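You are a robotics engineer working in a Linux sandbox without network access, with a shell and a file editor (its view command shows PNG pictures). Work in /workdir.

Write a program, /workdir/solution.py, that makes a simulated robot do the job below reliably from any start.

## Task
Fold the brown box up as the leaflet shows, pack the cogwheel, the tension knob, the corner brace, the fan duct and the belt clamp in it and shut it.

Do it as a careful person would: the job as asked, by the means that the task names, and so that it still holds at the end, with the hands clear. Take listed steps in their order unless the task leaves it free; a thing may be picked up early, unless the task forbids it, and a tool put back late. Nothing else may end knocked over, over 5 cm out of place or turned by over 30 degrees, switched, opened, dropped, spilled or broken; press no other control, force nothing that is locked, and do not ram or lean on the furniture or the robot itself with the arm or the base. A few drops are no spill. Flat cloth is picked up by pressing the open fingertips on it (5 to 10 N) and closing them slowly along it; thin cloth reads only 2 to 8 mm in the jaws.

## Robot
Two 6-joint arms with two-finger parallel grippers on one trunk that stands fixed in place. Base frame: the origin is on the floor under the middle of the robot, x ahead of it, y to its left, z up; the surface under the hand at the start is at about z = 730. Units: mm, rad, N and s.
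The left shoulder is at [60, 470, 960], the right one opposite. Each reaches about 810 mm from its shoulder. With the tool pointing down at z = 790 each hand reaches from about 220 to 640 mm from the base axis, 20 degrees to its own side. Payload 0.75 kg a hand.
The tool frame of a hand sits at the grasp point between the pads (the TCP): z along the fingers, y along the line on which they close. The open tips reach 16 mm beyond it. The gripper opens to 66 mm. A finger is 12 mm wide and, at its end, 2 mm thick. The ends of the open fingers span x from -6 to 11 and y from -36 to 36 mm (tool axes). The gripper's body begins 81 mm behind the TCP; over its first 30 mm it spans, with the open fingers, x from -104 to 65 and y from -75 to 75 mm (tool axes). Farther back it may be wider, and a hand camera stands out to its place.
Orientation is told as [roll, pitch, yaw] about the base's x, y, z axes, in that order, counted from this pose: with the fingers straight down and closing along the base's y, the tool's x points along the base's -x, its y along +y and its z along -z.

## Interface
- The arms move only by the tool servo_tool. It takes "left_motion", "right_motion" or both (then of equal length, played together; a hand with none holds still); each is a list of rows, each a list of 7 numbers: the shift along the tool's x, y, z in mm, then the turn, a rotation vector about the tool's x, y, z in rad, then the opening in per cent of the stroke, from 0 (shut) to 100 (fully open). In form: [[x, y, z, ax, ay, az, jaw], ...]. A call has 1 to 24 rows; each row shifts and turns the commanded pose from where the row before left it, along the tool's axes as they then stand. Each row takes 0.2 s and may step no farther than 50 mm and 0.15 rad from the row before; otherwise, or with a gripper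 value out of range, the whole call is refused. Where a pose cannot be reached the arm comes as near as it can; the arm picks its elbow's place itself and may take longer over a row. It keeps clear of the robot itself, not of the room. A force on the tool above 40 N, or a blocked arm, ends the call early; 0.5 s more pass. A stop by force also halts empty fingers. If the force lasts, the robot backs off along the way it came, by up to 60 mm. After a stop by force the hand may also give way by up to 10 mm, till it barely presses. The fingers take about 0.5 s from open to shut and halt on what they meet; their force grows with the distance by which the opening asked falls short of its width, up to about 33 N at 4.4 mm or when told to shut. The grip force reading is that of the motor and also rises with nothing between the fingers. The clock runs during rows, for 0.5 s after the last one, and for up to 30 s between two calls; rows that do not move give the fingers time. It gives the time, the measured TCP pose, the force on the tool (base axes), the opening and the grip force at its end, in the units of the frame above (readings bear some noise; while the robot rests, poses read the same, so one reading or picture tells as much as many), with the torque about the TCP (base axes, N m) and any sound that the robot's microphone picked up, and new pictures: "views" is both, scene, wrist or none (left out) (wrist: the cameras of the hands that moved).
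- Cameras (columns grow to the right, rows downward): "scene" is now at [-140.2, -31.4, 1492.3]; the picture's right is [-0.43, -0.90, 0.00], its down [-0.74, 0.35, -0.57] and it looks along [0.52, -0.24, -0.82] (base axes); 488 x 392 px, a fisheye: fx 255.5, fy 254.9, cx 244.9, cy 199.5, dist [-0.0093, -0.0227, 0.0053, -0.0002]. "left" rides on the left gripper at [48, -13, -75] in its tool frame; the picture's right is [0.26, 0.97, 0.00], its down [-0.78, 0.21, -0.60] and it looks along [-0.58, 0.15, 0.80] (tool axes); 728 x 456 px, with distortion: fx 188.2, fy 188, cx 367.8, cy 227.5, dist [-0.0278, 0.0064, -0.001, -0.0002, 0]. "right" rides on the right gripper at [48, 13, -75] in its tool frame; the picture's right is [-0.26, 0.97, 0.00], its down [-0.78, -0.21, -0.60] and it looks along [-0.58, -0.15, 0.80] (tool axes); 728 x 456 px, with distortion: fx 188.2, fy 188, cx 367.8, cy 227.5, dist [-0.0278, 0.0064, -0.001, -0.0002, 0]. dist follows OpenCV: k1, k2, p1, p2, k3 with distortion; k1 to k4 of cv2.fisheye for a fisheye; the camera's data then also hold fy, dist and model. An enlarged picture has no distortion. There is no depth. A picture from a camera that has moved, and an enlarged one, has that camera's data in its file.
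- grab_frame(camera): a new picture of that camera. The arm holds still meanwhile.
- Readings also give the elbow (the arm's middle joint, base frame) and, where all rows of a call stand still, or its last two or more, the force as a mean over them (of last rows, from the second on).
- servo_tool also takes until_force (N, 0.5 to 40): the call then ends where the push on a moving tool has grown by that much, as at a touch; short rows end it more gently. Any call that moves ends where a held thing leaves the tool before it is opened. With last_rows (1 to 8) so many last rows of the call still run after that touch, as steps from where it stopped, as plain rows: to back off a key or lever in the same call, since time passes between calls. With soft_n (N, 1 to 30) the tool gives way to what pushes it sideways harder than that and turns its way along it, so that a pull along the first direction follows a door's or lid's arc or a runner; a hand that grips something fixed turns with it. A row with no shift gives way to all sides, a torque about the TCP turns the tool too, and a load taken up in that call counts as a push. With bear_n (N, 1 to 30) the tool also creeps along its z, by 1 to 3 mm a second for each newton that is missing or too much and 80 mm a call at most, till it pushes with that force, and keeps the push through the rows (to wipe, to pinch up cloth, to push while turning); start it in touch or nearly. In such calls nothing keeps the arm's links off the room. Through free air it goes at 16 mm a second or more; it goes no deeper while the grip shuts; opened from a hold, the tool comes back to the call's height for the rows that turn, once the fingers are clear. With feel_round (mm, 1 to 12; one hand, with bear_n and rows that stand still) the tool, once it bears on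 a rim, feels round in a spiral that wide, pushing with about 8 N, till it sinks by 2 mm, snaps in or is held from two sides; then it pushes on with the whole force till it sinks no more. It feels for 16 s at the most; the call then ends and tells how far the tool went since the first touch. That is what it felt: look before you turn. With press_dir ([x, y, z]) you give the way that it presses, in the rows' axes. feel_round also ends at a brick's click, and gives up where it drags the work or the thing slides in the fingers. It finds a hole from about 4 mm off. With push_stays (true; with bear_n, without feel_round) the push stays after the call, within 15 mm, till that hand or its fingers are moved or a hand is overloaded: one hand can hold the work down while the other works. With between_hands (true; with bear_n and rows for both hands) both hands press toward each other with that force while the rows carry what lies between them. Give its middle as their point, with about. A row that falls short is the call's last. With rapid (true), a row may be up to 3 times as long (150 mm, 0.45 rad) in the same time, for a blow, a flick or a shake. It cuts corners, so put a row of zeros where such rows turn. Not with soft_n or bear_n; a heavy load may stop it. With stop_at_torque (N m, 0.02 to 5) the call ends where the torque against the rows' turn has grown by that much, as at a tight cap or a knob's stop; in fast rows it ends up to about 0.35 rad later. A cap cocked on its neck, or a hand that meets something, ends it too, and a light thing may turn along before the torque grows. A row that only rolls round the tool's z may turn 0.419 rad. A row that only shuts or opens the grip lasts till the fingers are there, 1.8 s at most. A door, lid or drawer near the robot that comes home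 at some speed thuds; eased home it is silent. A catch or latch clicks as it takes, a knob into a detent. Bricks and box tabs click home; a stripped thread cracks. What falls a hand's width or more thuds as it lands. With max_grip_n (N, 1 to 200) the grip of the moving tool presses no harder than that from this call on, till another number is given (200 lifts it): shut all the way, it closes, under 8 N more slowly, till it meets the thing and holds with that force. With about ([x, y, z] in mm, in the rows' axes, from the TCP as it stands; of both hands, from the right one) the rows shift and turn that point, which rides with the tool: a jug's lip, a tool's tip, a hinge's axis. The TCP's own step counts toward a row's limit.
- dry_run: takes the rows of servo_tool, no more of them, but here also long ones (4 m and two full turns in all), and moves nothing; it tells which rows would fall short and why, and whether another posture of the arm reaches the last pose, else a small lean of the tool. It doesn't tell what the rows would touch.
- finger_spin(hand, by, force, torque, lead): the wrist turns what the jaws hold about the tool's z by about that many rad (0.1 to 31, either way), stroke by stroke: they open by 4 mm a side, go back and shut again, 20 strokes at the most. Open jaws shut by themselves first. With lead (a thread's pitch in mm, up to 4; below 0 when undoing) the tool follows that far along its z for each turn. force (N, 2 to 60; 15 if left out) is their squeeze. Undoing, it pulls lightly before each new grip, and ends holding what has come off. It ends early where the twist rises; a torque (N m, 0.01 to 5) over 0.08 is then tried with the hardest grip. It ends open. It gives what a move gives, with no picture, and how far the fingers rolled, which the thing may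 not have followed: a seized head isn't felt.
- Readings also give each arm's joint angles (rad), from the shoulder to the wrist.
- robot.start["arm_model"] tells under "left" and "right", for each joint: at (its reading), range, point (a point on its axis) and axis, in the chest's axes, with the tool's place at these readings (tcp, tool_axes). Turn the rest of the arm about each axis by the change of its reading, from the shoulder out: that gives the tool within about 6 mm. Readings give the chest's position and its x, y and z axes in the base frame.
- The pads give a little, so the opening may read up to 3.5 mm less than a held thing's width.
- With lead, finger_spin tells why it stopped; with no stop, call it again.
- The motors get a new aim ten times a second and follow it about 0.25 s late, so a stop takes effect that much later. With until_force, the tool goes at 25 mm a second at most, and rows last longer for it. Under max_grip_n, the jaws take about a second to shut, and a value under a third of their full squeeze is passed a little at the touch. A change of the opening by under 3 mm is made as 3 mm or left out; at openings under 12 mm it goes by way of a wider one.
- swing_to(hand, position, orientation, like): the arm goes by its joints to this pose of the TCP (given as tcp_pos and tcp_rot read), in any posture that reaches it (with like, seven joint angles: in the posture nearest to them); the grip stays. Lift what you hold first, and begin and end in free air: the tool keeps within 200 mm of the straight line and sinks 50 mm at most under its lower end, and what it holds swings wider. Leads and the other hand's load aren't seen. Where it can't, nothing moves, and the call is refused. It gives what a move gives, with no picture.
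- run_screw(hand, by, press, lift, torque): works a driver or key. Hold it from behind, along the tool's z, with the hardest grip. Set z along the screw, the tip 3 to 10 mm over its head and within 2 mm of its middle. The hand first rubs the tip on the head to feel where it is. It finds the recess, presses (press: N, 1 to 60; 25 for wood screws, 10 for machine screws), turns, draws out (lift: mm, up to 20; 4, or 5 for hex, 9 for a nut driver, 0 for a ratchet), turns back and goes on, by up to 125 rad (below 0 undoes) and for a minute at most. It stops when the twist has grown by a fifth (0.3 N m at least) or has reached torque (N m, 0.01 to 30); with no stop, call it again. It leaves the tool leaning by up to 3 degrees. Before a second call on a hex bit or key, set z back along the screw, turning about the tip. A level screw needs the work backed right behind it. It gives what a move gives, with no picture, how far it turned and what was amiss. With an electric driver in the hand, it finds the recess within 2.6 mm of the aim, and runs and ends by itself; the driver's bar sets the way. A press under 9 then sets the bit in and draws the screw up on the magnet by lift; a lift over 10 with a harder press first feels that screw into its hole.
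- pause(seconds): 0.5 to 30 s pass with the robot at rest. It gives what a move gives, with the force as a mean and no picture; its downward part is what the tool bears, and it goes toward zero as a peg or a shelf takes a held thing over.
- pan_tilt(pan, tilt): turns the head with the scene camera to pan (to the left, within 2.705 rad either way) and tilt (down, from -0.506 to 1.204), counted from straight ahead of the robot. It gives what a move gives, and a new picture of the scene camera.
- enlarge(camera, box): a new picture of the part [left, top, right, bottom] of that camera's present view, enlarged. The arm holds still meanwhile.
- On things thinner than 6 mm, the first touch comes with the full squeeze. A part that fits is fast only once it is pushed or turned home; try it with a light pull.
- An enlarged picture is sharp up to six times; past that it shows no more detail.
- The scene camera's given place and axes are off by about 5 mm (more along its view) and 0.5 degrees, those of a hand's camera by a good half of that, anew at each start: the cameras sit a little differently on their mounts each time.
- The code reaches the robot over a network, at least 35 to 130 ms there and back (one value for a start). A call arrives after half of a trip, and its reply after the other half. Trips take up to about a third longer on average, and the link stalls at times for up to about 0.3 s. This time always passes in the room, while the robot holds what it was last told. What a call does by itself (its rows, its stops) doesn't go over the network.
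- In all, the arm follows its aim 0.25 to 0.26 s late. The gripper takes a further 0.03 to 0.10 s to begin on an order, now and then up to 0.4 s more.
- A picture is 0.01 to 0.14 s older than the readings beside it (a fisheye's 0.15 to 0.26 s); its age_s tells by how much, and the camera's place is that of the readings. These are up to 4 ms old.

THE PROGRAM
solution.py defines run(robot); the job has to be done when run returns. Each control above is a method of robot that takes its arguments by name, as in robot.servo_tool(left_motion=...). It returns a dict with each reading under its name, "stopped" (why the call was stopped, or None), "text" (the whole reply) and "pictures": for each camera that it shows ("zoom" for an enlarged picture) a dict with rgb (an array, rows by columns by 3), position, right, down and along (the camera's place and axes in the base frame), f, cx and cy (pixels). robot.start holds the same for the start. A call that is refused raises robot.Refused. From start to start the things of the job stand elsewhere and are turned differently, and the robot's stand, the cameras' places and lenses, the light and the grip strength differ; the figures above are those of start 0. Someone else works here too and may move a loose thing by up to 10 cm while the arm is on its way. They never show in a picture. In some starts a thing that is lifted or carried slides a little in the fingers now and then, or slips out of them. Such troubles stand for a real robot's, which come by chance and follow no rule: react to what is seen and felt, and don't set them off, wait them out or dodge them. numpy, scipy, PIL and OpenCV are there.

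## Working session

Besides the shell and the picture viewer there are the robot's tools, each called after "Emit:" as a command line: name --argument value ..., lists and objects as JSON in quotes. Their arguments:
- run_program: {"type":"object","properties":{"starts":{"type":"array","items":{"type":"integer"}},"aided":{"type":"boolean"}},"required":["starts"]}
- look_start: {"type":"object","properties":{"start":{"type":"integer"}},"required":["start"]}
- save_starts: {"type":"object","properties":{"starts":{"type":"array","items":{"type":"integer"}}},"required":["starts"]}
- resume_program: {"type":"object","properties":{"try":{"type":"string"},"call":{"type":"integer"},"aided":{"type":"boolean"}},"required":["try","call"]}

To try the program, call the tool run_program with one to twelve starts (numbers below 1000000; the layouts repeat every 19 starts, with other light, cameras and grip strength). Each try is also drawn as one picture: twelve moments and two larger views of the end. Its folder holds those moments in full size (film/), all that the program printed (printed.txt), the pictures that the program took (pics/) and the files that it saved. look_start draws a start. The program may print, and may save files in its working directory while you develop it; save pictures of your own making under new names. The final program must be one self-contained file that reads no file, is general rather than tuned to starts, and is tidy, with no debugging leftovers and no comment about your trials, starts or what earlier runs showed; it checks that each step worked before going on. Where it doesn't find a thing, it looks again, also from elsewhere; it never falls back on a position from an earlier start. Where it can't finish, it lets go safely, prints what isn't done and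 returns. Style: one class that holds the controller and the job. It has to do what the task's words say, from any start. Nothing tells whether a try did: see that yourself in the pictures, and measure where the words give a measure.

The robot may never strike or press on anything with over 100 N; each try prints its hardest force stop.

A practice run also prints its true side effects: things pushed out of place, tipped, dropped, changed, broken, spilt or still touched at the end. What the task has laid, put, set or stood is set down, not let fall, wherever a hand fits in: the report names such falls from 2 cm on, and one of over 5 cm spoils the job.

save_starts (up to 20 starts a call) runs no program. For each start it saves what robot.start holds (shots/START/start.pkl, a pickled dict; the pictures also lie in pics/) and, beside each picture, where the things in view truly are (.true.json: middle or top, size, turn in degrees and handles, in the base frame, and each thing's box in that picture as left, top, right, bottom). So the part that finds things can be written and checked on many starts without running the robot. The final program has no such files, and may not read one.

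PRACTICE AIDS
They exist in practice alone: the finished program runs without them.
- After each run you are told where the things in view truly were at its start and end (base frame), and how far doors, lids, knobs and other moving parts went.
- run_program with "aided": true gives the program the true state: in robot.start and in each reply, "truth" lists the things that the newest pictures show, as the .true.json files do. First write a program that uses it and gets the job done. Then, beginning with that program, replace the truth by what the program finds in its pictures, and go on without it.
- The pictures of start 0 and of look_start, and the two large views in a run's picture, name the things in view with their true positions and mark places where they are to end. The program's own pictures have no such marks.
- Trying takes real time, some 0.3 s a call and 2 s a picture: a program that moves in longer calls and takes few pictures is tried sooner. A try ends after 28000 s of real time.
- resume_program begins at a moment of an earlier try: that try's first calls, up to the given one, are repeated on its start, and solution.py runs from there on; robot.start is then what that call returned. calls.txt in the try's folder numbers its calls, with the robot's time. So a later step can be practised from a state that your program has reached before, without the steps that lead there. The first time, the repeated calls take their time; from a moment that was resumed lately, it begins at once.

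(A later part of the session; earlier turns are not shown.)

```bash
cd /workdir; cat src/head.py
```

```text
"""Folds the flat brown box as its leaflet shows, packs five parts in it and shuts it."""
from contextlib import suppress
from itertools import product

import cv2
import numpy as np
from scipy.ndimage import gaussian_filter1d
from scipy.spatial import cKDTree
from scipy.spatial.transform import Rotation

cv2.setNumThreads(1)

# ---- the robot (mm, rad; joints: waist, shoulder, elbow, forearm roll, wrist pitch, wrist roll)
HANDS = ("right", "left")
SIDE = {"right": 1, "left": -1}
UPPER_ARM, ELBOW_KINK, FOREARM, HAND_LENGTH = 305.85, 0.196, 300.0, 200.0
JOINT_LOW = np.array([-3.05, -1.81, 0.3, -3.05, -1.83, -3.05])
JOINT_HIGH = np.array([3.05, 1.22, 3.1, 3.05, 2.19, 3.05])
JOINT_STIFFNESS = np.array([120.0, 200, 230, 50, 50, 20])     # N m / rad
DOWN = np.diag([-1.0, 1.0, -1.0])
STROKE, TIP = 66.0, 16.0
TABLE = 730.0
PLATE_EDGE, PLATE_TOP = 190.0, 840.0                          # the robot's own mounting plate, with a margin
LEAFLET_FOOT = 535.0                                          # a leaning leaflet may stand from here on
HAND_HULL = np.array([(x, y, z) for x in (-35, 27) for y in (-78, 78) for z in (-72, -105)]
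                     + [(58, 0, -70), (-107, 20, -88), (-107, -20, -88), (-107, 0, -130)], float)
OPEN_FINGER = np.array([(x, y, 18) for x in (-8, 14) for y in (31, 39)] + [(x, y, -40) for x in (-30, 27) for y in (31, 80)], float)
X, Y, Z = np.eye(3)
DEG = np.pi / 180

# ---- the blank, lying flat: x across it, y toward the front wall, z up from the table
CARD = 3.0


def both_sides(name, parent, hinge, axis, outline):
    """The far (+x) panel and its mirror image, the near (-x) one."""
    return {name + s: (parent + s if parent == "side" else parent, (k * hinge[0], hinge[1]),
                       (axis[0], k * axis[1]), [(k * x, y) for x, y in outline])
            for s, k in (("+", 1), ("-", -1))}


def across(*half):
    return list(half) + [(-x, y) for x, y in reversed(half)]


# name: (parent, point on the crease, axis of the fold, outline)
PANELS = {
    "base": (None, (0, 0), (1, 0), across((86.5, -81.5), (86.5, 81.5))),
    **both_sides("side", "base", (86.5, 0), (0, -1), [(86.5, -78), (131.5, -78), (131.5, 78.3), (86.5, 78.3)]),
    **both_sides("front ear", "side", (0, 78.3), (1, 0),
                 [(89.5, 78.3), (129.5, 78.3), (129.5, 118), (120, 137), (89.5, 137)]),
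    **both_sides("back ear", "side", (0, -78), (-1, 0),
                 [(89.5, -78), (129.5, -78), (129.5, -109.5), (120, -130), (89.5, -130)]),
    "front": ("base", (0, 81.5), (1, 0), across((87, 81.5), (87, 126.6))),
    "top": ("front", (0, 126.6), (1, 0), across((84, 126.6), (84, 133.4))),
    "inner": ("top", (0, 133.4), (1, 0),
              across((83.5, 133.4), (80.5, 176), (64, 176), (62, 179.5), (32, 179.5), (30, 176))),
    "back": ("base", (0, -81.5), (-1, 0), across((87, -81.5), (87, -127))),
    "lid": ("back", (0, -127), (-1, 0), across((82, -127), (82, -279))),
    **both_sides("wing", "lid", (82, 0), (0, -1),
                 [(82, -132), (95, -140), (107, -153), (118.5, -172), (118.5, -257), (82, -270)]),
    "flap": ("lid", (0, -279), (-1, 0), across((77, -279), (66, -315))),
}
# the panels that are lifted from the table: the middle of the crease and the length to the free edge
FLAPS = {"side+": ((86.5, 0), 45), "side-": ((-86.5, 0), 45), "wing+": ((82, -215), 36.5),
         "wing-": ((-82, -215), 36.5), "flap": ((0, -279), 36), "inner": ((0, 130), 46)}
# the dark creases, slits and slots of the flat blank: (from, to, width)
DARK_LINES = [((-25, 81.5), (25, 81.5), 5), ((-84, -81.5), (84, -81.5), 5), ((-80, 130), (80, 130), 11),
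              ((-80, -126.3), (80, -126.3), 6), ((-76, -278), (76, -278), 5)] + [
    ((k * a[0], a[1]), (k * b[0], b[1]), w) for k in (1, -1) for a, b, w in (
        ((86.5, -76), (86.5, 76), 5), ((90, 78.4), (129, 78.4), 5), ((90, -78), (129, -78), 5),
        ((81.6, -134), (81.6, -268), 5), ((88.3, 80), (88.3, 126), 2.5), ((88.3, -80), (88.3, -126), 2.5),
        ((31, 75.2), (64, 75.2), 3.5))]

# for each panel the points to look at, and from which side
LOOKOUTS = {"side": [((128, 0), (1, 0))], "wing": [((115, -215), (1, 0))], "flap": [((0, -312), (0, -1))],
            "front ear": [((0, 120), (0, 1))], "back ear": [((0, -120), (0, -1))],
            "inner": [((0, 165), (0, 1)), ((0, 40), (0, -1))], "base": [], "lid": [((0, 85), (0, 1))]}
# where the box is slid to, so that the arms reach what they work on: (x, y) of its middle
NEAR_EDGE_SPOT, EAR_SPOT, INNER_SPOT, FRONT_SPOT, PACKING_SPOT = (390, -162), (365, -185), (335, -130), (335, -100), (335, -10)
PLACES_IN_BOX = [(48, -32), (-48, -32), (48, 26), (-48, 26), (0, -3)]


# ---- the parts
def prism(outline, height):
    return [(x, y, z) for x, y in outline for z in (0, height)]


def disc(radius, height):
    return prism([(radius * np.cos(a), radius * np.sin(a)) for a in np.arange(24) * 15 * DEG], height)


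# name: (colour as shares of red, green and blue, with the wood's as white; corners;
#        grips as (x, y, heading of the closing line, width))
PARTS = {
    "cogwheel": ((0.10, 0.27, 0.63), disc(20.5, 11) + disc(8, 17), [(0, 0, a, 40) for a in range(0, 180, 15)]),
    "tension knob": ((0.64, 0.16, 0.21), disc(17, 17), [(0, 0, a, 33) for a in range(0, 180, 15)]),
    "corner brace": ((0.19, 0.47, 0.34), prism([(-20, -20), (20, -20), (20, -12), (-12, 20), (-20, 20)], 18),
                     [(0, -15, 0, 40), (-15, 0, 90, 40)]),
    "fan duct": ((0.57, 0.34, 0.09), prism([(-19, -20), (19, -20), (19, 1), (11, 20), (-11, 20), (-19, 1)], 17),
                 [(0, -8, 0, 38), (0, 0, 90, 40)]),
    "belt clamp": ((0.42, 0.44, 0.14), prism(across((21, -12), (21, 12)), 17), [(0, 0, 90, 24), (0, 0, 0, 42)]),
}
WOOD, GREY = (0.333, 0.333, 0.333), (0.24, 0.31, 0.45)
PART_GRIP = 20


class Unfinished(Exception):
    """A step could not be done."""


class Stopped(Exception):
    """A motion was cut short, or can't be made."""


def vec(*v):
    return np.array(v, float)


def unit(v):
    return v / np.linalg.norm(v, axis=-1, keepdims=True)


def turn(v):
    """The rotation matrix of a rotation vector."""
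    return cv2.Rodrigues(np.asarray(v, float))[0]


def rotvec(R):
    return Rotation.from_matrix(R).as_rotvec()


def frame(R=None, p=(0, 0, 0)):
    T = np.eye(4)
    T[:3, 3] = p
    if R is not None:
        T[:3, :3] = R
    return T


def apply(T, points):
    return np.asarray(points, float) @ T[:3, :3].T + T[:3, 3]


def about(point, v):
    """The motion that turns by the rotation vector v about a point."""
    R = turn(v)
    return frame(R, point - R @ point)


def blend(A, B, s):
    return frame(A[:3, :3] @ turn(s * rotvec(A[:3, :3].T @ B[:3, :3])), A[:3, 3] + s * (B[:3, 3] - A[:3, 3]))


def on_table(x, y, yaw=0.0):
    return frame(turn(Z * yaw), (x, y, TABLE))


def raised(T, height):
    return frame(p=Z * height) @ T


def shoulder(hand):
    return vec(60, -470 * SIDE[hand], 960)


def chain(hand, q):
    """The tool's pose, and each joint's axis and a point on it."""
    s, root = SIDE[hand], shoulder(hand)
    waist = turn(Z * s * q[0])
    elbow = root + waist @ vec(np.sin(q[1] + ELBOW_KINK), 0, np.cos(q[1] + ELBOW_KINK)) * UPPER_ARM
    fore = waist @ turn(Y * (q[1] + q[2]))
    wrist = elbow + fore[:, 2] * FOREARM
    rolled = fore @ turn(Z * s * q[3])
    R = rolled @ turn(Y * q[4]) @ turn(Z * s * q[5])
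    axes = np.array([s * Z, waist[:, 1], waist[:, 1], s * fore[:, 2], rolled[:, 1], s * R[:, 2]])
    return frame(R, wrist + R[:, 2] * HAND_LENGTH), axes, np.array([root, root, elbow, wrist, wrist, wrist])


def solve_joints(hand, T, like):
    """The joint angles for a tool pose that lie nearest to `like`, or None beyond reach."""
    s = SIDE[hand]
    w = T[:3, 3] - T[:3, 2] * HAND_LENGTH - shoulder(hand)
    c = (w @ w - UPPER_ARM ** 2 - FOREARM ** 2) / (2 * UPPER_ARM * FOREARM)
    if abs(c) > 1:
        return None
    waist, bend = np.arctan2(w[1], w[0]), np.arccos(c)
    lift = np.arctan2(np.hypot(w[0], w[1]), w[2]) - np.arctan2(FOREARM * np.sin(bend), UPPER_ARM + FOREARM * c)
    M = (turn(Z * waist) @ turn(Y * (lift + bend))).T @ T[:3, :3]
    options = []
    for k in (1, -1):
        q = vec(s * waist, lift - ELBOW_KINK, bend + ELBOW_KINK, s * np.arctan2(k * M[1, 2], k * M[0, 2]),
                k * np.arccos(np.clip(M[2, 2], -1, 1)), s * np.arctan2(k * M[2, 1], -k * M[2, 0]))
        options.append(q)
    return min(options, key=lambda q: abs(q[3] - like[3]) + abs(q[4] - like[4]))


def gravity(hand, q):
    """The torque (N m) that the arm's weight puts on each joint."""
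    T, axes, at = chain(hand, q)
    load = np.zeros(6)
    for mass, centre, last in ((0.8, (at[0] + at[2]) / 2, 2), (0.7, (at[2] + at[3]) / 2, 3),
                               (0.9, at[3] + T[:3, 2] * 80, 5)):
        arm = centre - at[:last]
        load[:last] += mass * 9.81e-3 * (arm[:, 0] * axes[:last, 1] - arm[:, 1] * axes[:last, 0])
    return load


def tool_pose(tip, along, closing, style=(1, 0)):
    """The pose with the point between the fingertips at `tip`, the fingers `along` and closing as told.

    A style rolls the hand half round (-1) and tilts it about the closing line."""
    flip, tilt = style
    z = unit(np.asarray(along, float))
    y = unit(closing - z * (closing @ z))
    R = turn(y * tilt) @ np.array([np.cross(flip * y, z), flip * y, z]).T
    return frame(R, tip - z * 6 * abs(np.sin(tilt)) - R[:, 2] * TIP)


def panel_frames(angles):
    """Each panel's motion from the flat blank, for the given crease angles."""
    frames = {"base": np.eye(4)}
    for name, (parent, point, axis, _) in PANELS.items():
        if parent:
            frames[name] = frames[parent] @ about(vec(*point, CARD / 2), vec(*axis, 0) * angles.get(name, 0))
    return frames


def front_angles(front, fold, top=None):
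    """The three creases of the front; unless told, the first crease takes the most of a fold over the wall's top."""
    top = np.interp(fold / DEG, (0, 40, 125), (0, 12, 90)) * DEG if top is None else top
    return {"front": front, "top": top, "inner": fold - top}


def on_lid(back, lid, y, clear=0.0):
    """(y, z) in the box of a point of the lid, or that far outside it."""
    return apply(panel_frames({"back": back, "lid": lid})["lid"], (0, y, -clear))[1:]


def underside(radius, angle):
    """The point (x, z) on the outer face of a flap, this far from its crease."""
    return vec(radius * np.cos(angle) + CARD / 2 * np.sin(angle), CARD / 2 * (1 - np.cos(angle)) + radius * np.sin(angle))


def camera_pose(picture):
    u, _, vt = np.linalg.svd(np.array([picture["right"], picture["down"], picture["along"]], float).T)
    return frame(u @ vt, picture["position"])


def project(picture, pose, points):
    """The pixels of points for a camera at `pose`; points out of its field land far outside."""
    c = (np.asarray(points, float) - pose[:3, 3]) @ pose[:3, :3]
    depth = np.maximum(c[..., 2], 1e-3)
    x, y = c[..., 0] / depth, c[..., 1] / depth
    r2 = np.clip(x * x + y * y, 1e-12, 9)
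    k = picture.get("dist")
    if picture.get("model") == "radial":
        g = 1 + r2 * (k[0] + r2 * (k[1] + r2 * k[4]))
        x, y = x * g + 2 * k[2] * x * y + k[3] * (r2 + 2 * x * x), y * g + k[2] * (r2 + 2 * y * y) + 2 * k[3] * x * y
    elif picture.get("model") == "fisheye":
        t = np.arctan(np.sqrt(r2))
        g = t * (1 + k[0] * t ** 2 + k[1] * t ** 4 + k[2] * t ** 6 + k[3] * t ** 8) / np.sqrt(r2)
        x, y = x * g, y * g
    pixels = np.stack([x * picture["f"] + picture["cx"], y * picture.get("fy", picture["f"]) + picture["cy"]], -1)
    return np.where((r2 < 9)[..., None], pixels, -1e4)


def sample(image, pixels):
    flat = pixels.reshape(len(pixels), -1, 2).astype(np.float32)
    return cv2.remap(image, flat, None, cv2.INTER_LINEAR).reshape(pixels.shape[:-1] + image.shape[2:])


def brown_shades(picture):
    """The log brightness of a picture, and where it shows card or wood."""
    rgb = picture["rgb"].astype(np.float32)
    r, g, b = rgb.transpose(2, 0, 1)
    grey = rgb.mean(2)
    brown = ((r > b * 1.15) & (r < g * 1.55) & (r > g) & (grey > 45)).astype(np.uint8)
    brown = cv2.erode(cv2.morphologyEx(brown, cv2.MORPH_CLOSE, np.ones((7, 7))), np.ones((5, 5)))
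    return np.log(grey + 5), brown.astype(np.float32)


def table_grid(low, high, step, height):
    x, y = np.meshgrid(*(np.arange(a, b, step) for a, b in zip(low, high)), indexing="ij")
    return np.stack([x, y, np.full_like(x, TABLE + height, float)], -1)


def colour_map(view, grid, dimmest=0.55, sheen=0.0):
    """What each point of a grid looks like: a part (by its number), wood (5) or anything else (6).

    Bright points may be paler than a part's colour by the share `sheen`."""
    picture = view[0]
    wood = np.median(picture["rgb"][brown_shades(picture)[1] > 0], axis=0)
    rgb = sample(np.float32(picture["rgb"] / wood), project(*view, grid))
    shares, light = rgb / (rgb.sum(2, keepdims=True) + 1e-6), rgb.mean(2)

    def distance(colour, paler=0.0):
        return ((shares - np.float32(vec(*colour) * (1 - paler) + vec(*GREY) * paler)) ** 2).sum(2)

    distances = [np.minimum(distance(c), distance(c, sheen) + (light < 0.6)) if sheen else distance(c) for c, _, _ in PARTS.values()]
    nearest = np.argmin(distances + [distance(WOOD), distance(GREY)], axis=0)
    return np.where(light > np.where(nearest == 5, dimmest, 0.17), nearest, 6)


def blobs(mask, grid, least):
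    """The outlines, on the grid's plane, of the patches of a mask that cover at least so many square mm."""
    mask = cv2.morphologyEx(np.uint8(mask), cv2.MORPH_OPEN, np.ones((3, 3)))
    mask = cv2.morphologyEx(mask, cv2.MORPH_CLOSE, np.ones((5, 5)))
    cell = (grid[1, 0, 0] - grid[0, 0, 0]) ** 2
    return [grid[c[:, 0, 1], c[:, 0, 0], :2] for c in cv2.findContours(mask, cv2.RETR_EXTERNAL, cv2.CHAIN_APPROX_SIMPLE)[0]
            if cv2.contourArea(c) * cell > least]


def fit_part(corners, outline, view):
    """The misfit (mm) and the pose of a part whose silhouette on the table has that outline."""
    eye = view[1][:3, 3]
    blur = 1.3 * np.linalg.norm(eye - (*outline[0], TABLE)) / view[0]["f"]
    ways = np.array([turn(Z * a)[:2, 0] for a in np.arange(36) * 10 * DEG])
    yaws = np.arange(0, 360, 2) * DEG
    turned = np.array([corners @ turn(Z * a).T for a in yaws])
    scale = ((eye[2] - TABLE) / (eye[2] - TABLE - turned[..., 2]))[..., None]
    seen, at = (outline @ ways.T).max(0) + blur, np.tile(outline.mean(0), (len(yaws), 1))
    for _ in range(4):
        misfit = seen - ((eye[:2] + (turned[..., :2] + at[:, None] - eye[:2]) * scale) @ ways.T).max(1)
        at += misfit @ ways * 2 / len(ways) / scale.mean()
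    misfit = np.sqrt((misfit ** 2).mean(1))
    best = misfit.argmin()
    return misfit[best], on_table(*at[best], yaws[best])


def depth_in(polygon, point):
    """How far a point lies inside a polygon; below zero outside."""
    return cv2.pointPolygonTest(polygon, (float(point[0]), float(point[1])), True)
```

```bash
cd /workdir; cat src/ctl.py src/look.py src/job.py
```

```text
class BoxPacker:
    """The controller of both arms and the job."""

    def __init__(self, robot):
        self.robot = robot
        self.now = robot.start
        self.rng = np.random.default_rng(0)
        self.errors = {h: np.zeros(18) for h in HANDS}     # joint zeros, camera mount, arm mount
        self.scene_error = np.eye(4)
        self.aim = {h: self.joints(h) for h in HANDS}      # joint readings wanted
        self.sent = {}                                     # tool poses commanded
        self.unsure = set()                                # hands whose command a stop has reset
        self.way = {h: np.zeros(6) for h in HANDS}         # the way each joint last moved, -1 to 1
        self.gap = {h: STROKE for h in HANDS}
        self.grip = {h: 200 for h in HANDS}
        self.push = {h: np.zeros(3) for h in HANDS}        # the force that each fingertip is to exert
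        self.plain = dict(robot.start["pictures"])         # an unenlarged picture of each camera
        self.in_tool = {h: self.camera_in_tool(h, self.plain[h]) for h in HANDS}
        self.clicks = 0
        self.box = np.eye(4)
        self.angles = dict.fromkeys(PANELS, 0.0)
        self.parts = {}                                    # name: (pose, grips)
        self.stowed = {}                                   # name: where the part lies in the box
        self.clutter = np.zeros((0, 3))                    # (x, y, colour) of all that lies on the table
        self.others = np.zeros((0, 3))                     # the same of the things that aren't part of the job

    # ---- the arms

    def joints(self, hand):
        return np.array(self.now[hand + "_joint angles"], float)[[0, 1, 3, 4, 5, 6]]

    def mount(self, hand):
        e = self.errors[hand]
        return frame(p=e[12:15]) @ about(shoulder(hand), e[15:])

    def pose_at(self, hand, q):
        """Where the tool truly is at these joint readings."""
        return self.mount(hand) @ chain(hand, q + self.errors[hand][:6])[0]

    def pose(self, hand):
        return self.pose_at(hand, self.joints(hand))

    def joints_for(self, hand, T, like=vec(0, 0, 0, 0, 1, 0)):
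        """The joint readings at which the tool truly is at T, or None if the arm can't get there."""
        zeros = self.errors[hand][:6]
        q = solve_joints(hand, np.linalg.inv(self.mount(hand)) @ T, like)
        if q is None or (q - zeros < JOINT_LOW + 0.03).any() or (q - zeros > JOINT_HIGH - 0.03).any():
            return None
        return q - zeros

    def command(self, hand, q, way):
        """The pose to ask for so that the soft joints, moving that way, come to rest at q."""
        load = gravity(hand, q)
        sag = vec(0, 0.005 + 0.0028 * load[1], 0.005, 0.0115 * load[3] - 0.001, 0.0128 * load[4], 0)
        friction = vec(0.0025, 0.0087 + 0.0014 * abs(load[1]), 0.0076, 0.0015, 0.002, 0.0025)
        return chain(hand, q - sag + way * friction)[0]

    def strained(self, hand, q, push):
        """The joint angles to aim for so that the fingertips, held at q, exert that force."""
        T, axes, at = chain(hand, q)
        return q + np.cross(axes, apply(T, Z * TIP) - at) @ push / 1000 / JOINT_STIFFNESS

    def swing(self, hand, q):
        """Goes to q through free air; this also tells for certain what pose is commanded."""
        self.way[hand] = np.clip((q - self.joints(hand)) / 0.01, -1, 1)
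        T = self.command(hand, q, self.way[hand])
        angles = Rotation.from_matrix(T[:3, :3] @ DOWN).as_euler("xyz")
        self.now = self.robot.swing_to(hand=hand, position=T[:3, 3].tolist(), orientation=angles.tolist(),
                                       like=np.insert(q, 2, 0).tolist())
        self.aim[hand], self.sent[hand], self.push[hand] = q, T, np.zeros(3)
        self.unsure.discard(hand)

    def play(self, tracks, grip=200, **options):
        """Plays {hand: [(joints, gap, push), ...]}, one entry for each 0.2 s, squeezing with `grip` N at most."""
        if any(self.grip[h] != grip for h in tracks):
            options["max_grip_n"] = grip
            self.grip.update(dict.fromkeys(tracks, grip))
        count = max(map(len, tracks.values()))
        rows = {h: [] for h in tracks}
        for i in range(count):
            steps, parts = {}, 1
            for h, track in tracks.items():
                q, gap, push = track[min(i, len(track) - 1)]
                goal = self.strained(h, q, push)
                self.way[h] = np.clip(self.way[h] + (goal - self.strained(h, self.aim[h], self.push[h])) / 0.002, -1, 1)
                T = self.command(h, goal, self.way[h] * max(0, 1 - np.linalg.norm(push) / 10))
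                step = np.linalg.inv(self.sent[h]) @ T
                parts = max(parts, int(np.linalg.norm(step[:3, 3]) / 49) + 1,
                            int(np.linalg.norm(rotvec(step[:3, :3])) / 0.148) + 1)
                steps[h] = step
                self.aim[h], self.sent[h], self.gap[h], self.push[h] = q, T, gap, push
            for h, step in steps.items():
                for k in range(parts):
                    part = np.linalg.inv(blend(np.eye(4), step, k / parts)) @ blend(np.eye(4), step, (k + 1) / parts)
                    rows[h].append([*part[:3, 3].tolist(), *rotvec(part[:3, :3]).tolist(),
                                    float(np.clip(100 * self.gap[h] / STROKE, 0, 100))])
        total = len(next(iter(rows.values())))
        for first in range(0, total, 24):
            self.now = self.robot.servo_tool(**{h + "_motion": r[first:first + 24] for h, r in rows.items()}, **options)
            self.clicks += self.now["text"].partition("heard:")[2].partition("\n")[0].count("click")
            if self.now["stopped"] or "out of reach" in self.now["text"]:
                for h in HANDS:
                    self.aim[h], self.way[h], self.push[h] = self.joints(h), np.zeros(6), np.zeros(3)
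                    self.sent[h] = self.command(h, self.aim[h], self.way[h])
                    self.unsure.add(h)
                raise Stopped(self.now["stopped"] or "out of reach")

    def track(self, hand, waypoints, speed):
        """Joint steps along straight lines through [(pose, gap[, push]), ...] at `speed` mm/s."""
        q, gap, push = self.aim[hand], self.gap[hand], self.push[hand]
        T, steps = self.pose_at(hand, q), []
        for goal, new_gap, *force in waypoints:
            new_gap, new_push = gap if new_gap is None else new_gap, force[0] if force else np.zeros(3)
            length = max(np.linalg.norm(goal[:3, 3] - T[:3, 3]), abs(new_gap - gap) / 2,
                         np.linalg.norm(new_push - push) * speed / 40,
                         np.linalg.norm(rotvec(T[:3, :3].T @ goal[:3, :3])) * max(80, speed * 1.5))
            n = max(1, int(np.ceil(length / (0.2 * speed) - 0.05)))
            for i in range(1, n + 1):
                last, q = q, self.joints_for(hand, blend(T, goal, i / n), q)
                if q is None:
                    raise Stopped(f"the {hand} arm does not reach")
                parts = int(abs(q - last).max() / 0.2) + 1
                steps += [(last + (q - last) * k / parts, new_gap and gap + (new_gap - gap) * i / n, push + (new_push - push) * i / n)
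                          for k in range(1, parts + 1)]
            T, gap, push = goal, new_gap, new_push
        return steps

    def move(self, hand, waypoints, speed=150, rest=0, **options):
        steps = self.track(hand, waypoints, speed)
        self.play({hand: steps + steps[-1:] * rest}, **options)

    def travel(self, hand, T, gap=None, **options):
        """Goes to T by turning the joints evenly."""
        if hand in self.unsure:
            with suppress(self.robot.Refused):
                self.swing(hand, self.aim[hand])
        start, goal = self.aim[hand], self.joints_for(hand, T)
        if goal is None:
            raise Stopped(f"the {hand} arm does not reach")
        poses = [chain(hand, start + (goal - start) * s)[0] for s in np.linspace(0, 1, 9)]
        n = int(8 * max(max(np.linalg.norm(a[:3, 3] - b[:3, 3]) / 42, np.linalg.norm(rotvec(a[:3, :3].T @ b[:3, :3])) / 0.135)
                        for a, b in zip(poses, poses[1:]))) + 1
        gap = self.gap[hand] if gap is None else gap
        self.play({hand: [(start + (goal - start) * min(i / n, 1), gap, np.zeros(3)) for i in range(1, n + 2)]}, **options)
        if np.linalg.norm((self.pose(hand) - T)[:3, 3]) > 9:
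            self.swing(hand, goal)

    def park_pose(self, hand):
        return frame(DOWN, (330, -400 * SIDE[hand], 1030))

    def park(self, hands=HANDS):
        """Lifts the hands clear of the box and takes them out of the scene camera's view."""
        for hand in hands:
            T = self.pose_at(hand, self.aim[hand])
            if np.linalg.norm(T[:3, 3] - self.park_pose(hand)[:3, 3]) > 40:
                for height in np.arange(TABLE + 110 - T[2, 3], 10, -20):
                    if self.joints_for(hand, raised(T, height)) is not None:
                        self.move(hand, [(raised(T, height), None)])
                        break
                self.travel(hand, self.park_pose(hand), STROKE)

    def strain_of(self, hand, poses, wrist=0.4, floor=8):
        """How awkward a path is for the arm: near its limits or a straight wrist, near the table or what stands round it."""
        q, cost = vec(0, 0, 0, 0, 1, 0), 0
        for T in poses:
            last, q = q, self.joints_for(hand, T, q)
            if q is None or (T is not poses[0] and abs(q - last).max() > 2.2):
                return np.inf
            x, _, z = apply(T, HAND_HULL).T
            joints = 8 * max(wrist - q[4], 0) + 8 * max(0.6 - q[2], 0) + 4 * max(abs(q[5]) - 2.5, 0) + 0.03 * abs(q[5])
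            room = max(np.minimum(PLATE_EDGE - x, PLATE_TOP - z).max(), TABLE + floor - z.min(), 0)
            leaflet = max((x - 0.7 * (z - TABLE)).max() - LEAFLET_FOOT, 0)
            cost = max(cost, joints + 0.2 * room + 0.003 * leaflet)
        return cost

    def easiest(self, hand, path, tilts=(0, 10, -10, 20, -20, 30, -30), wrist=0.4):
        """The style (half roll of the hand, tilt about its closing line) in which path(style) suits the arm best."""
        styles = [(flip, tilt * DEG) for tilt in tilts for flip in (1, -1)]
        costs = [self.strain_of(hand, path(style), wrist) + abs(style[1]) for style in styles]
        if min(costs) == np.inf:
            raise Stopped(f"the {hand} arm does not reach")
        return styles[np.argmin(costs)]

    def back_off(self, hand):
        """Lets go of whatever the fingers hold and draws them out."""
        self.gap[hand] = gap = min(max(self.now[hand + "_width"] + 6, 16), STROKE)
        T = self.pose(hand)
        for _ in range(3):
            with suppress(Stopped, self.robot.Refused):
                self.move(hand, [(T @ frame(p=(0, 0, -6)), gap), (frame(p=(0, 0, 35)) @ T @ frame(p=(0, 0, -30)), gap)], 80)
                return

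    def attempt(self, step, *args):
        """Runs a step and tells whether it ran to its end; if not, the hands let go."""
        try:
            step(*args)
            return True
        except (Stopped, self.robot.Refused):
            for hand in HANDS:
                if self.pose(hand)[2, 3] < TABLE + 250:
                    self.back_off(hand)
            return False

    def overlook(self, target, outward, slants, height):
        """Takes a hand's camera over a point, to look at it from outside at one of the slants; tells which hand."""
        options = []
        for hand, slant, roll in product(HANDS, slants, (0, 25, -25, 50, -50)):
            R = turn(np.cross(Z, outward) * (slant + 5) * DEG) @ turn(Z * roll * DEG) @ np.array([outward, np.cross(-Z, outward), -Z]).T
            T = frame(R, target + (outward * np.tan(slant * DEG) + Z) * height - R @ self.in_tool[hand][:3, 3])
            options.append((self.strain_of(hand, [T], wrist=0.2) - 0.03 * slant + 0.01 * abs(roll) + (hand == "left"), hand, T))
        cost, hand, T = min(options, key=lambda option: option[0])
        if cost == np.inf:
            raise Stopped("no camera can be taken there")
        self.park([other for other in HANDS if other != hand])
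        self.travel(hand, T, STROKE)
        return hand

    def views_of(self, points):
        """Views of the points: from the head and, for as long as more are asked for, from a hand at several places."""
        self.park()
        yield self.view("scene", points)
        for x in (260, 420):
            yield self.view(self.overlook(vec(x, np.mean(points, axis=0)[1], TABLE), -X, (0, 10, -10), 330), points)

    def glance(self, name):
        """Finds the box, wherever it has been pushed; gives the view that showed it."""
        for margin in (15, 115):
            for view in self.views_of(self.extent(name, margin)):
                fit = self.locate(view, name, 50, 7.5)
                if fit[0] < 0.75:
                    fit = max(fit, self.locate(view, name, 130, 50), key=lambda fit: fit[0])
                if fit[0] > 0.55:
                    _, self.box, self.angles = fit
                    return view
        raise Unfinished("the box is not to be seen")

    def examine(self, view, name):
        """Looks at the named panel from near by, and works out from all views how far it is folded."""
        views, mirror = [view], (-1 if name[-1] == "-" else 1, 1, 1)
        for point, outward in LOOKOUTS[name.rstrip("+-")]:
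            point, outward = vec(*point, 0) * mirror, vec(*outward, 0) * mirror
            hand = self.overlook(apply(self.box, point), self.box[:3, :3] @ outward, (20, 15, 10, 5, 0, -5), 220)
            corners = [point + outward * a + np.cross(Z, outward) * b + Z * c for a, b, c in product((-150, 35), (-150, 150), (0, 45))]
            views.append(self.view(hand, apply(self.box, corners)))
        self.park(["left"])
        return self.refine(views, name)

    def look(self, name):
        """Finds where the box is and how far the named panel is folded."""
        for _ in range(3):
            if self.examine(self.glance(name), name):
                return
        raise Unfinished("the views of the box do not agree")

    # ---- the job

    def away_from(self, pose):
        """How far the ends of the box are from where they would be at that pose."""
        return np.linalg.norm(apply(self.box - pose, [(0, 130, 0), (0, -215, 0)]), axis=1).max()

    def bring_to(self, spot, name):
        """Slides the box to the spot unless it stands there, and looks at the named panel."""
        goal = on_table(*spot)
        for _ in range(10):
            view = self.glance(name)
            if self.away_from(goal) < 22:
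                if self.examine(view, name):
                    return
            elif not self.clear_way(goal):
                self.attempt(self.shift, goal)
        raise Unfinished("the box could not be slid to where the arms reach it")

    def raise_flap(self, name, spot, peak, enough):
        """Folds a flap upright: levers it till the fingers can take it, then bends it over so that it stays."""
        bends = 0
        for _ in range(12):
            if spot:
                self.bring_to(spot, name)
            else:
                self.look(name)
            if self.angle(name) > (enough - 4 * max(bends - 1, 0)) * DEG:
                return
            if not spot and 11 * DEG < self.angle(name) < 60 * DEG and apply(self.box, (0, -55, 0))[0] < 280:
                self.attempt(self.draw, name)                        # levering shoves the blank toward the table's edge
            elif self.angle(name) < 27 * DEG:
                self.attempt(self.lever, name, 75 * DEG)
            else:
                self.attempt(self.stand_up, name, min(peak + 5 * bends, 145 if "side" in name else 158) * DEG)
                bends += 1
        raise Unfinished(f"the {name} panel is not folded")

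    def fold_ear(self, name):
        for turns in range(6):
            self.bring_to(EAR_SPOT, name)
            if self.angle(name) > (80 - 3 * max(turns - 1, 0)) * DEG:
                return
            self.attempt(self.turn_ear, name, min(154 + 3 * turns, 160) * DEG)
        raise Unfinished(f"the {name} panel is not folded")

    def fold_front(self):
        """Raises the front wall, rolls the inner wall over the ears and presses its tabs home."""
        presses = 0
        for _ in range(16):
            spot = FRONT_SPOT if self.angle("front") > 33 * DEG else INNER_SPOT
            self.bring_to(spot, "inner")
            front, fold = self.angle("front") / DEG, self.angle("inner") / DEG
            if front > 78 and fold > 140:
                if self.clicks >= 2 and presses or presses >= 3:
                    return
                self.attempt(self.press, 77, 49, 28)
                presses += 1
            elif front > 33 and spot == INNER_SPOT:
                continue
            elif front > 33:
                self.clicks = presses = 0
                self.attempt(self.with_floor_held, self.roll_front)
            elif self.on_inner(front * DEG, fold * DEG, 176)[1] > 4.5:
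                self.attempt(self.with_floor_held, self.lift_front)
                self.angles["front"] = 50 * DEG
            else:
                self.attempt(self.lever, "inner", 44 * DEG)
        raise Unfinished("the front wall is not folded")

    def shut(self):
        tilts = 0
        for _ in range(12):
            self.look("lid")
            if self.angle("back") + self.angle("lid") < 120 * DEG and self.away_from(on_table(*PACKING_SPOT)) > 22:
                self.bring_to(PACKING_SPOT, "lid")
            fold, height = (self.angle("back") + self.angle("lid")) / DEG, on_lid(self.angle("back"), self.angle("lid"), -279)[1]
            if fold > 175:
                return
            if fold > 168:
                self.attempt(self.press, 50, 49, 8)
            elif fold > 90 or height > 128:
                self.attempt(self.with_front_held, self.close_lid)
            elif height > 50:
                self.attempt(self.with_front_held, lambda: self.tilt_lid(min(86 + 5 * tilts, 100) * DEG))
                tilts += 1
            else:
                self.attempt(self.with_front_held, self.lift_lid)
        raise Unfinished("the lid is not shut")

    def steps(self):
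        return [("finding the box", self.prepare),
                ("clearing the box's way", lambda: self.clear_way(on_table(*NEAR_EDGE_SPOT))),
                ("the far side", lambda: self.raise_flap("side+", None, 145, 78)),
                ("the near side", lambda: self.raise_flap("side-", NEAR_EDGE_SPOT, 145, 78)),
                ("the front ears", lambda: [self.fold_ear("front ear" + s) for s in "+-"]),
                ("the back ears", lambda: [self.fold_ear("back ear" + s) for s in "+-"]),
                ("the front wall", self.fold_front),
                ("the far wing", lambda: self.raise_flap("wing+", FRONT_SPOT, 150, 84)),
                ("the near wing", lambda: self.raise_flap("wing-", NEAR_EDGE_SPOT, 150, 84)),
                ("the tuck flap", lambda: self.raise_flap("flap", NEAR_EDGE_SPOT, 156, 77)),
                ("packing", self.pack),
                ("shutting the lid", self.shut),
                ("taking the hands away", self.park)]

    def run(self):
        """Takes the steps in their order; one that is cut short begins again with a look."""
        steps = self.steps()
        for k, (_, step) in enumerate(steps):
            try:
                if not any(self.attempt(step) for _ in range(3)):
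                    raise Unfinished("the arms were stopped again and again")
            except Unfinished as reason:
                print(f"Not done, as {reason}: {', '.join(name for name, _ in steps[k:])}.")
                self.attempt(self.park)
                return
        print("The box is folded, packed and shut.")
```

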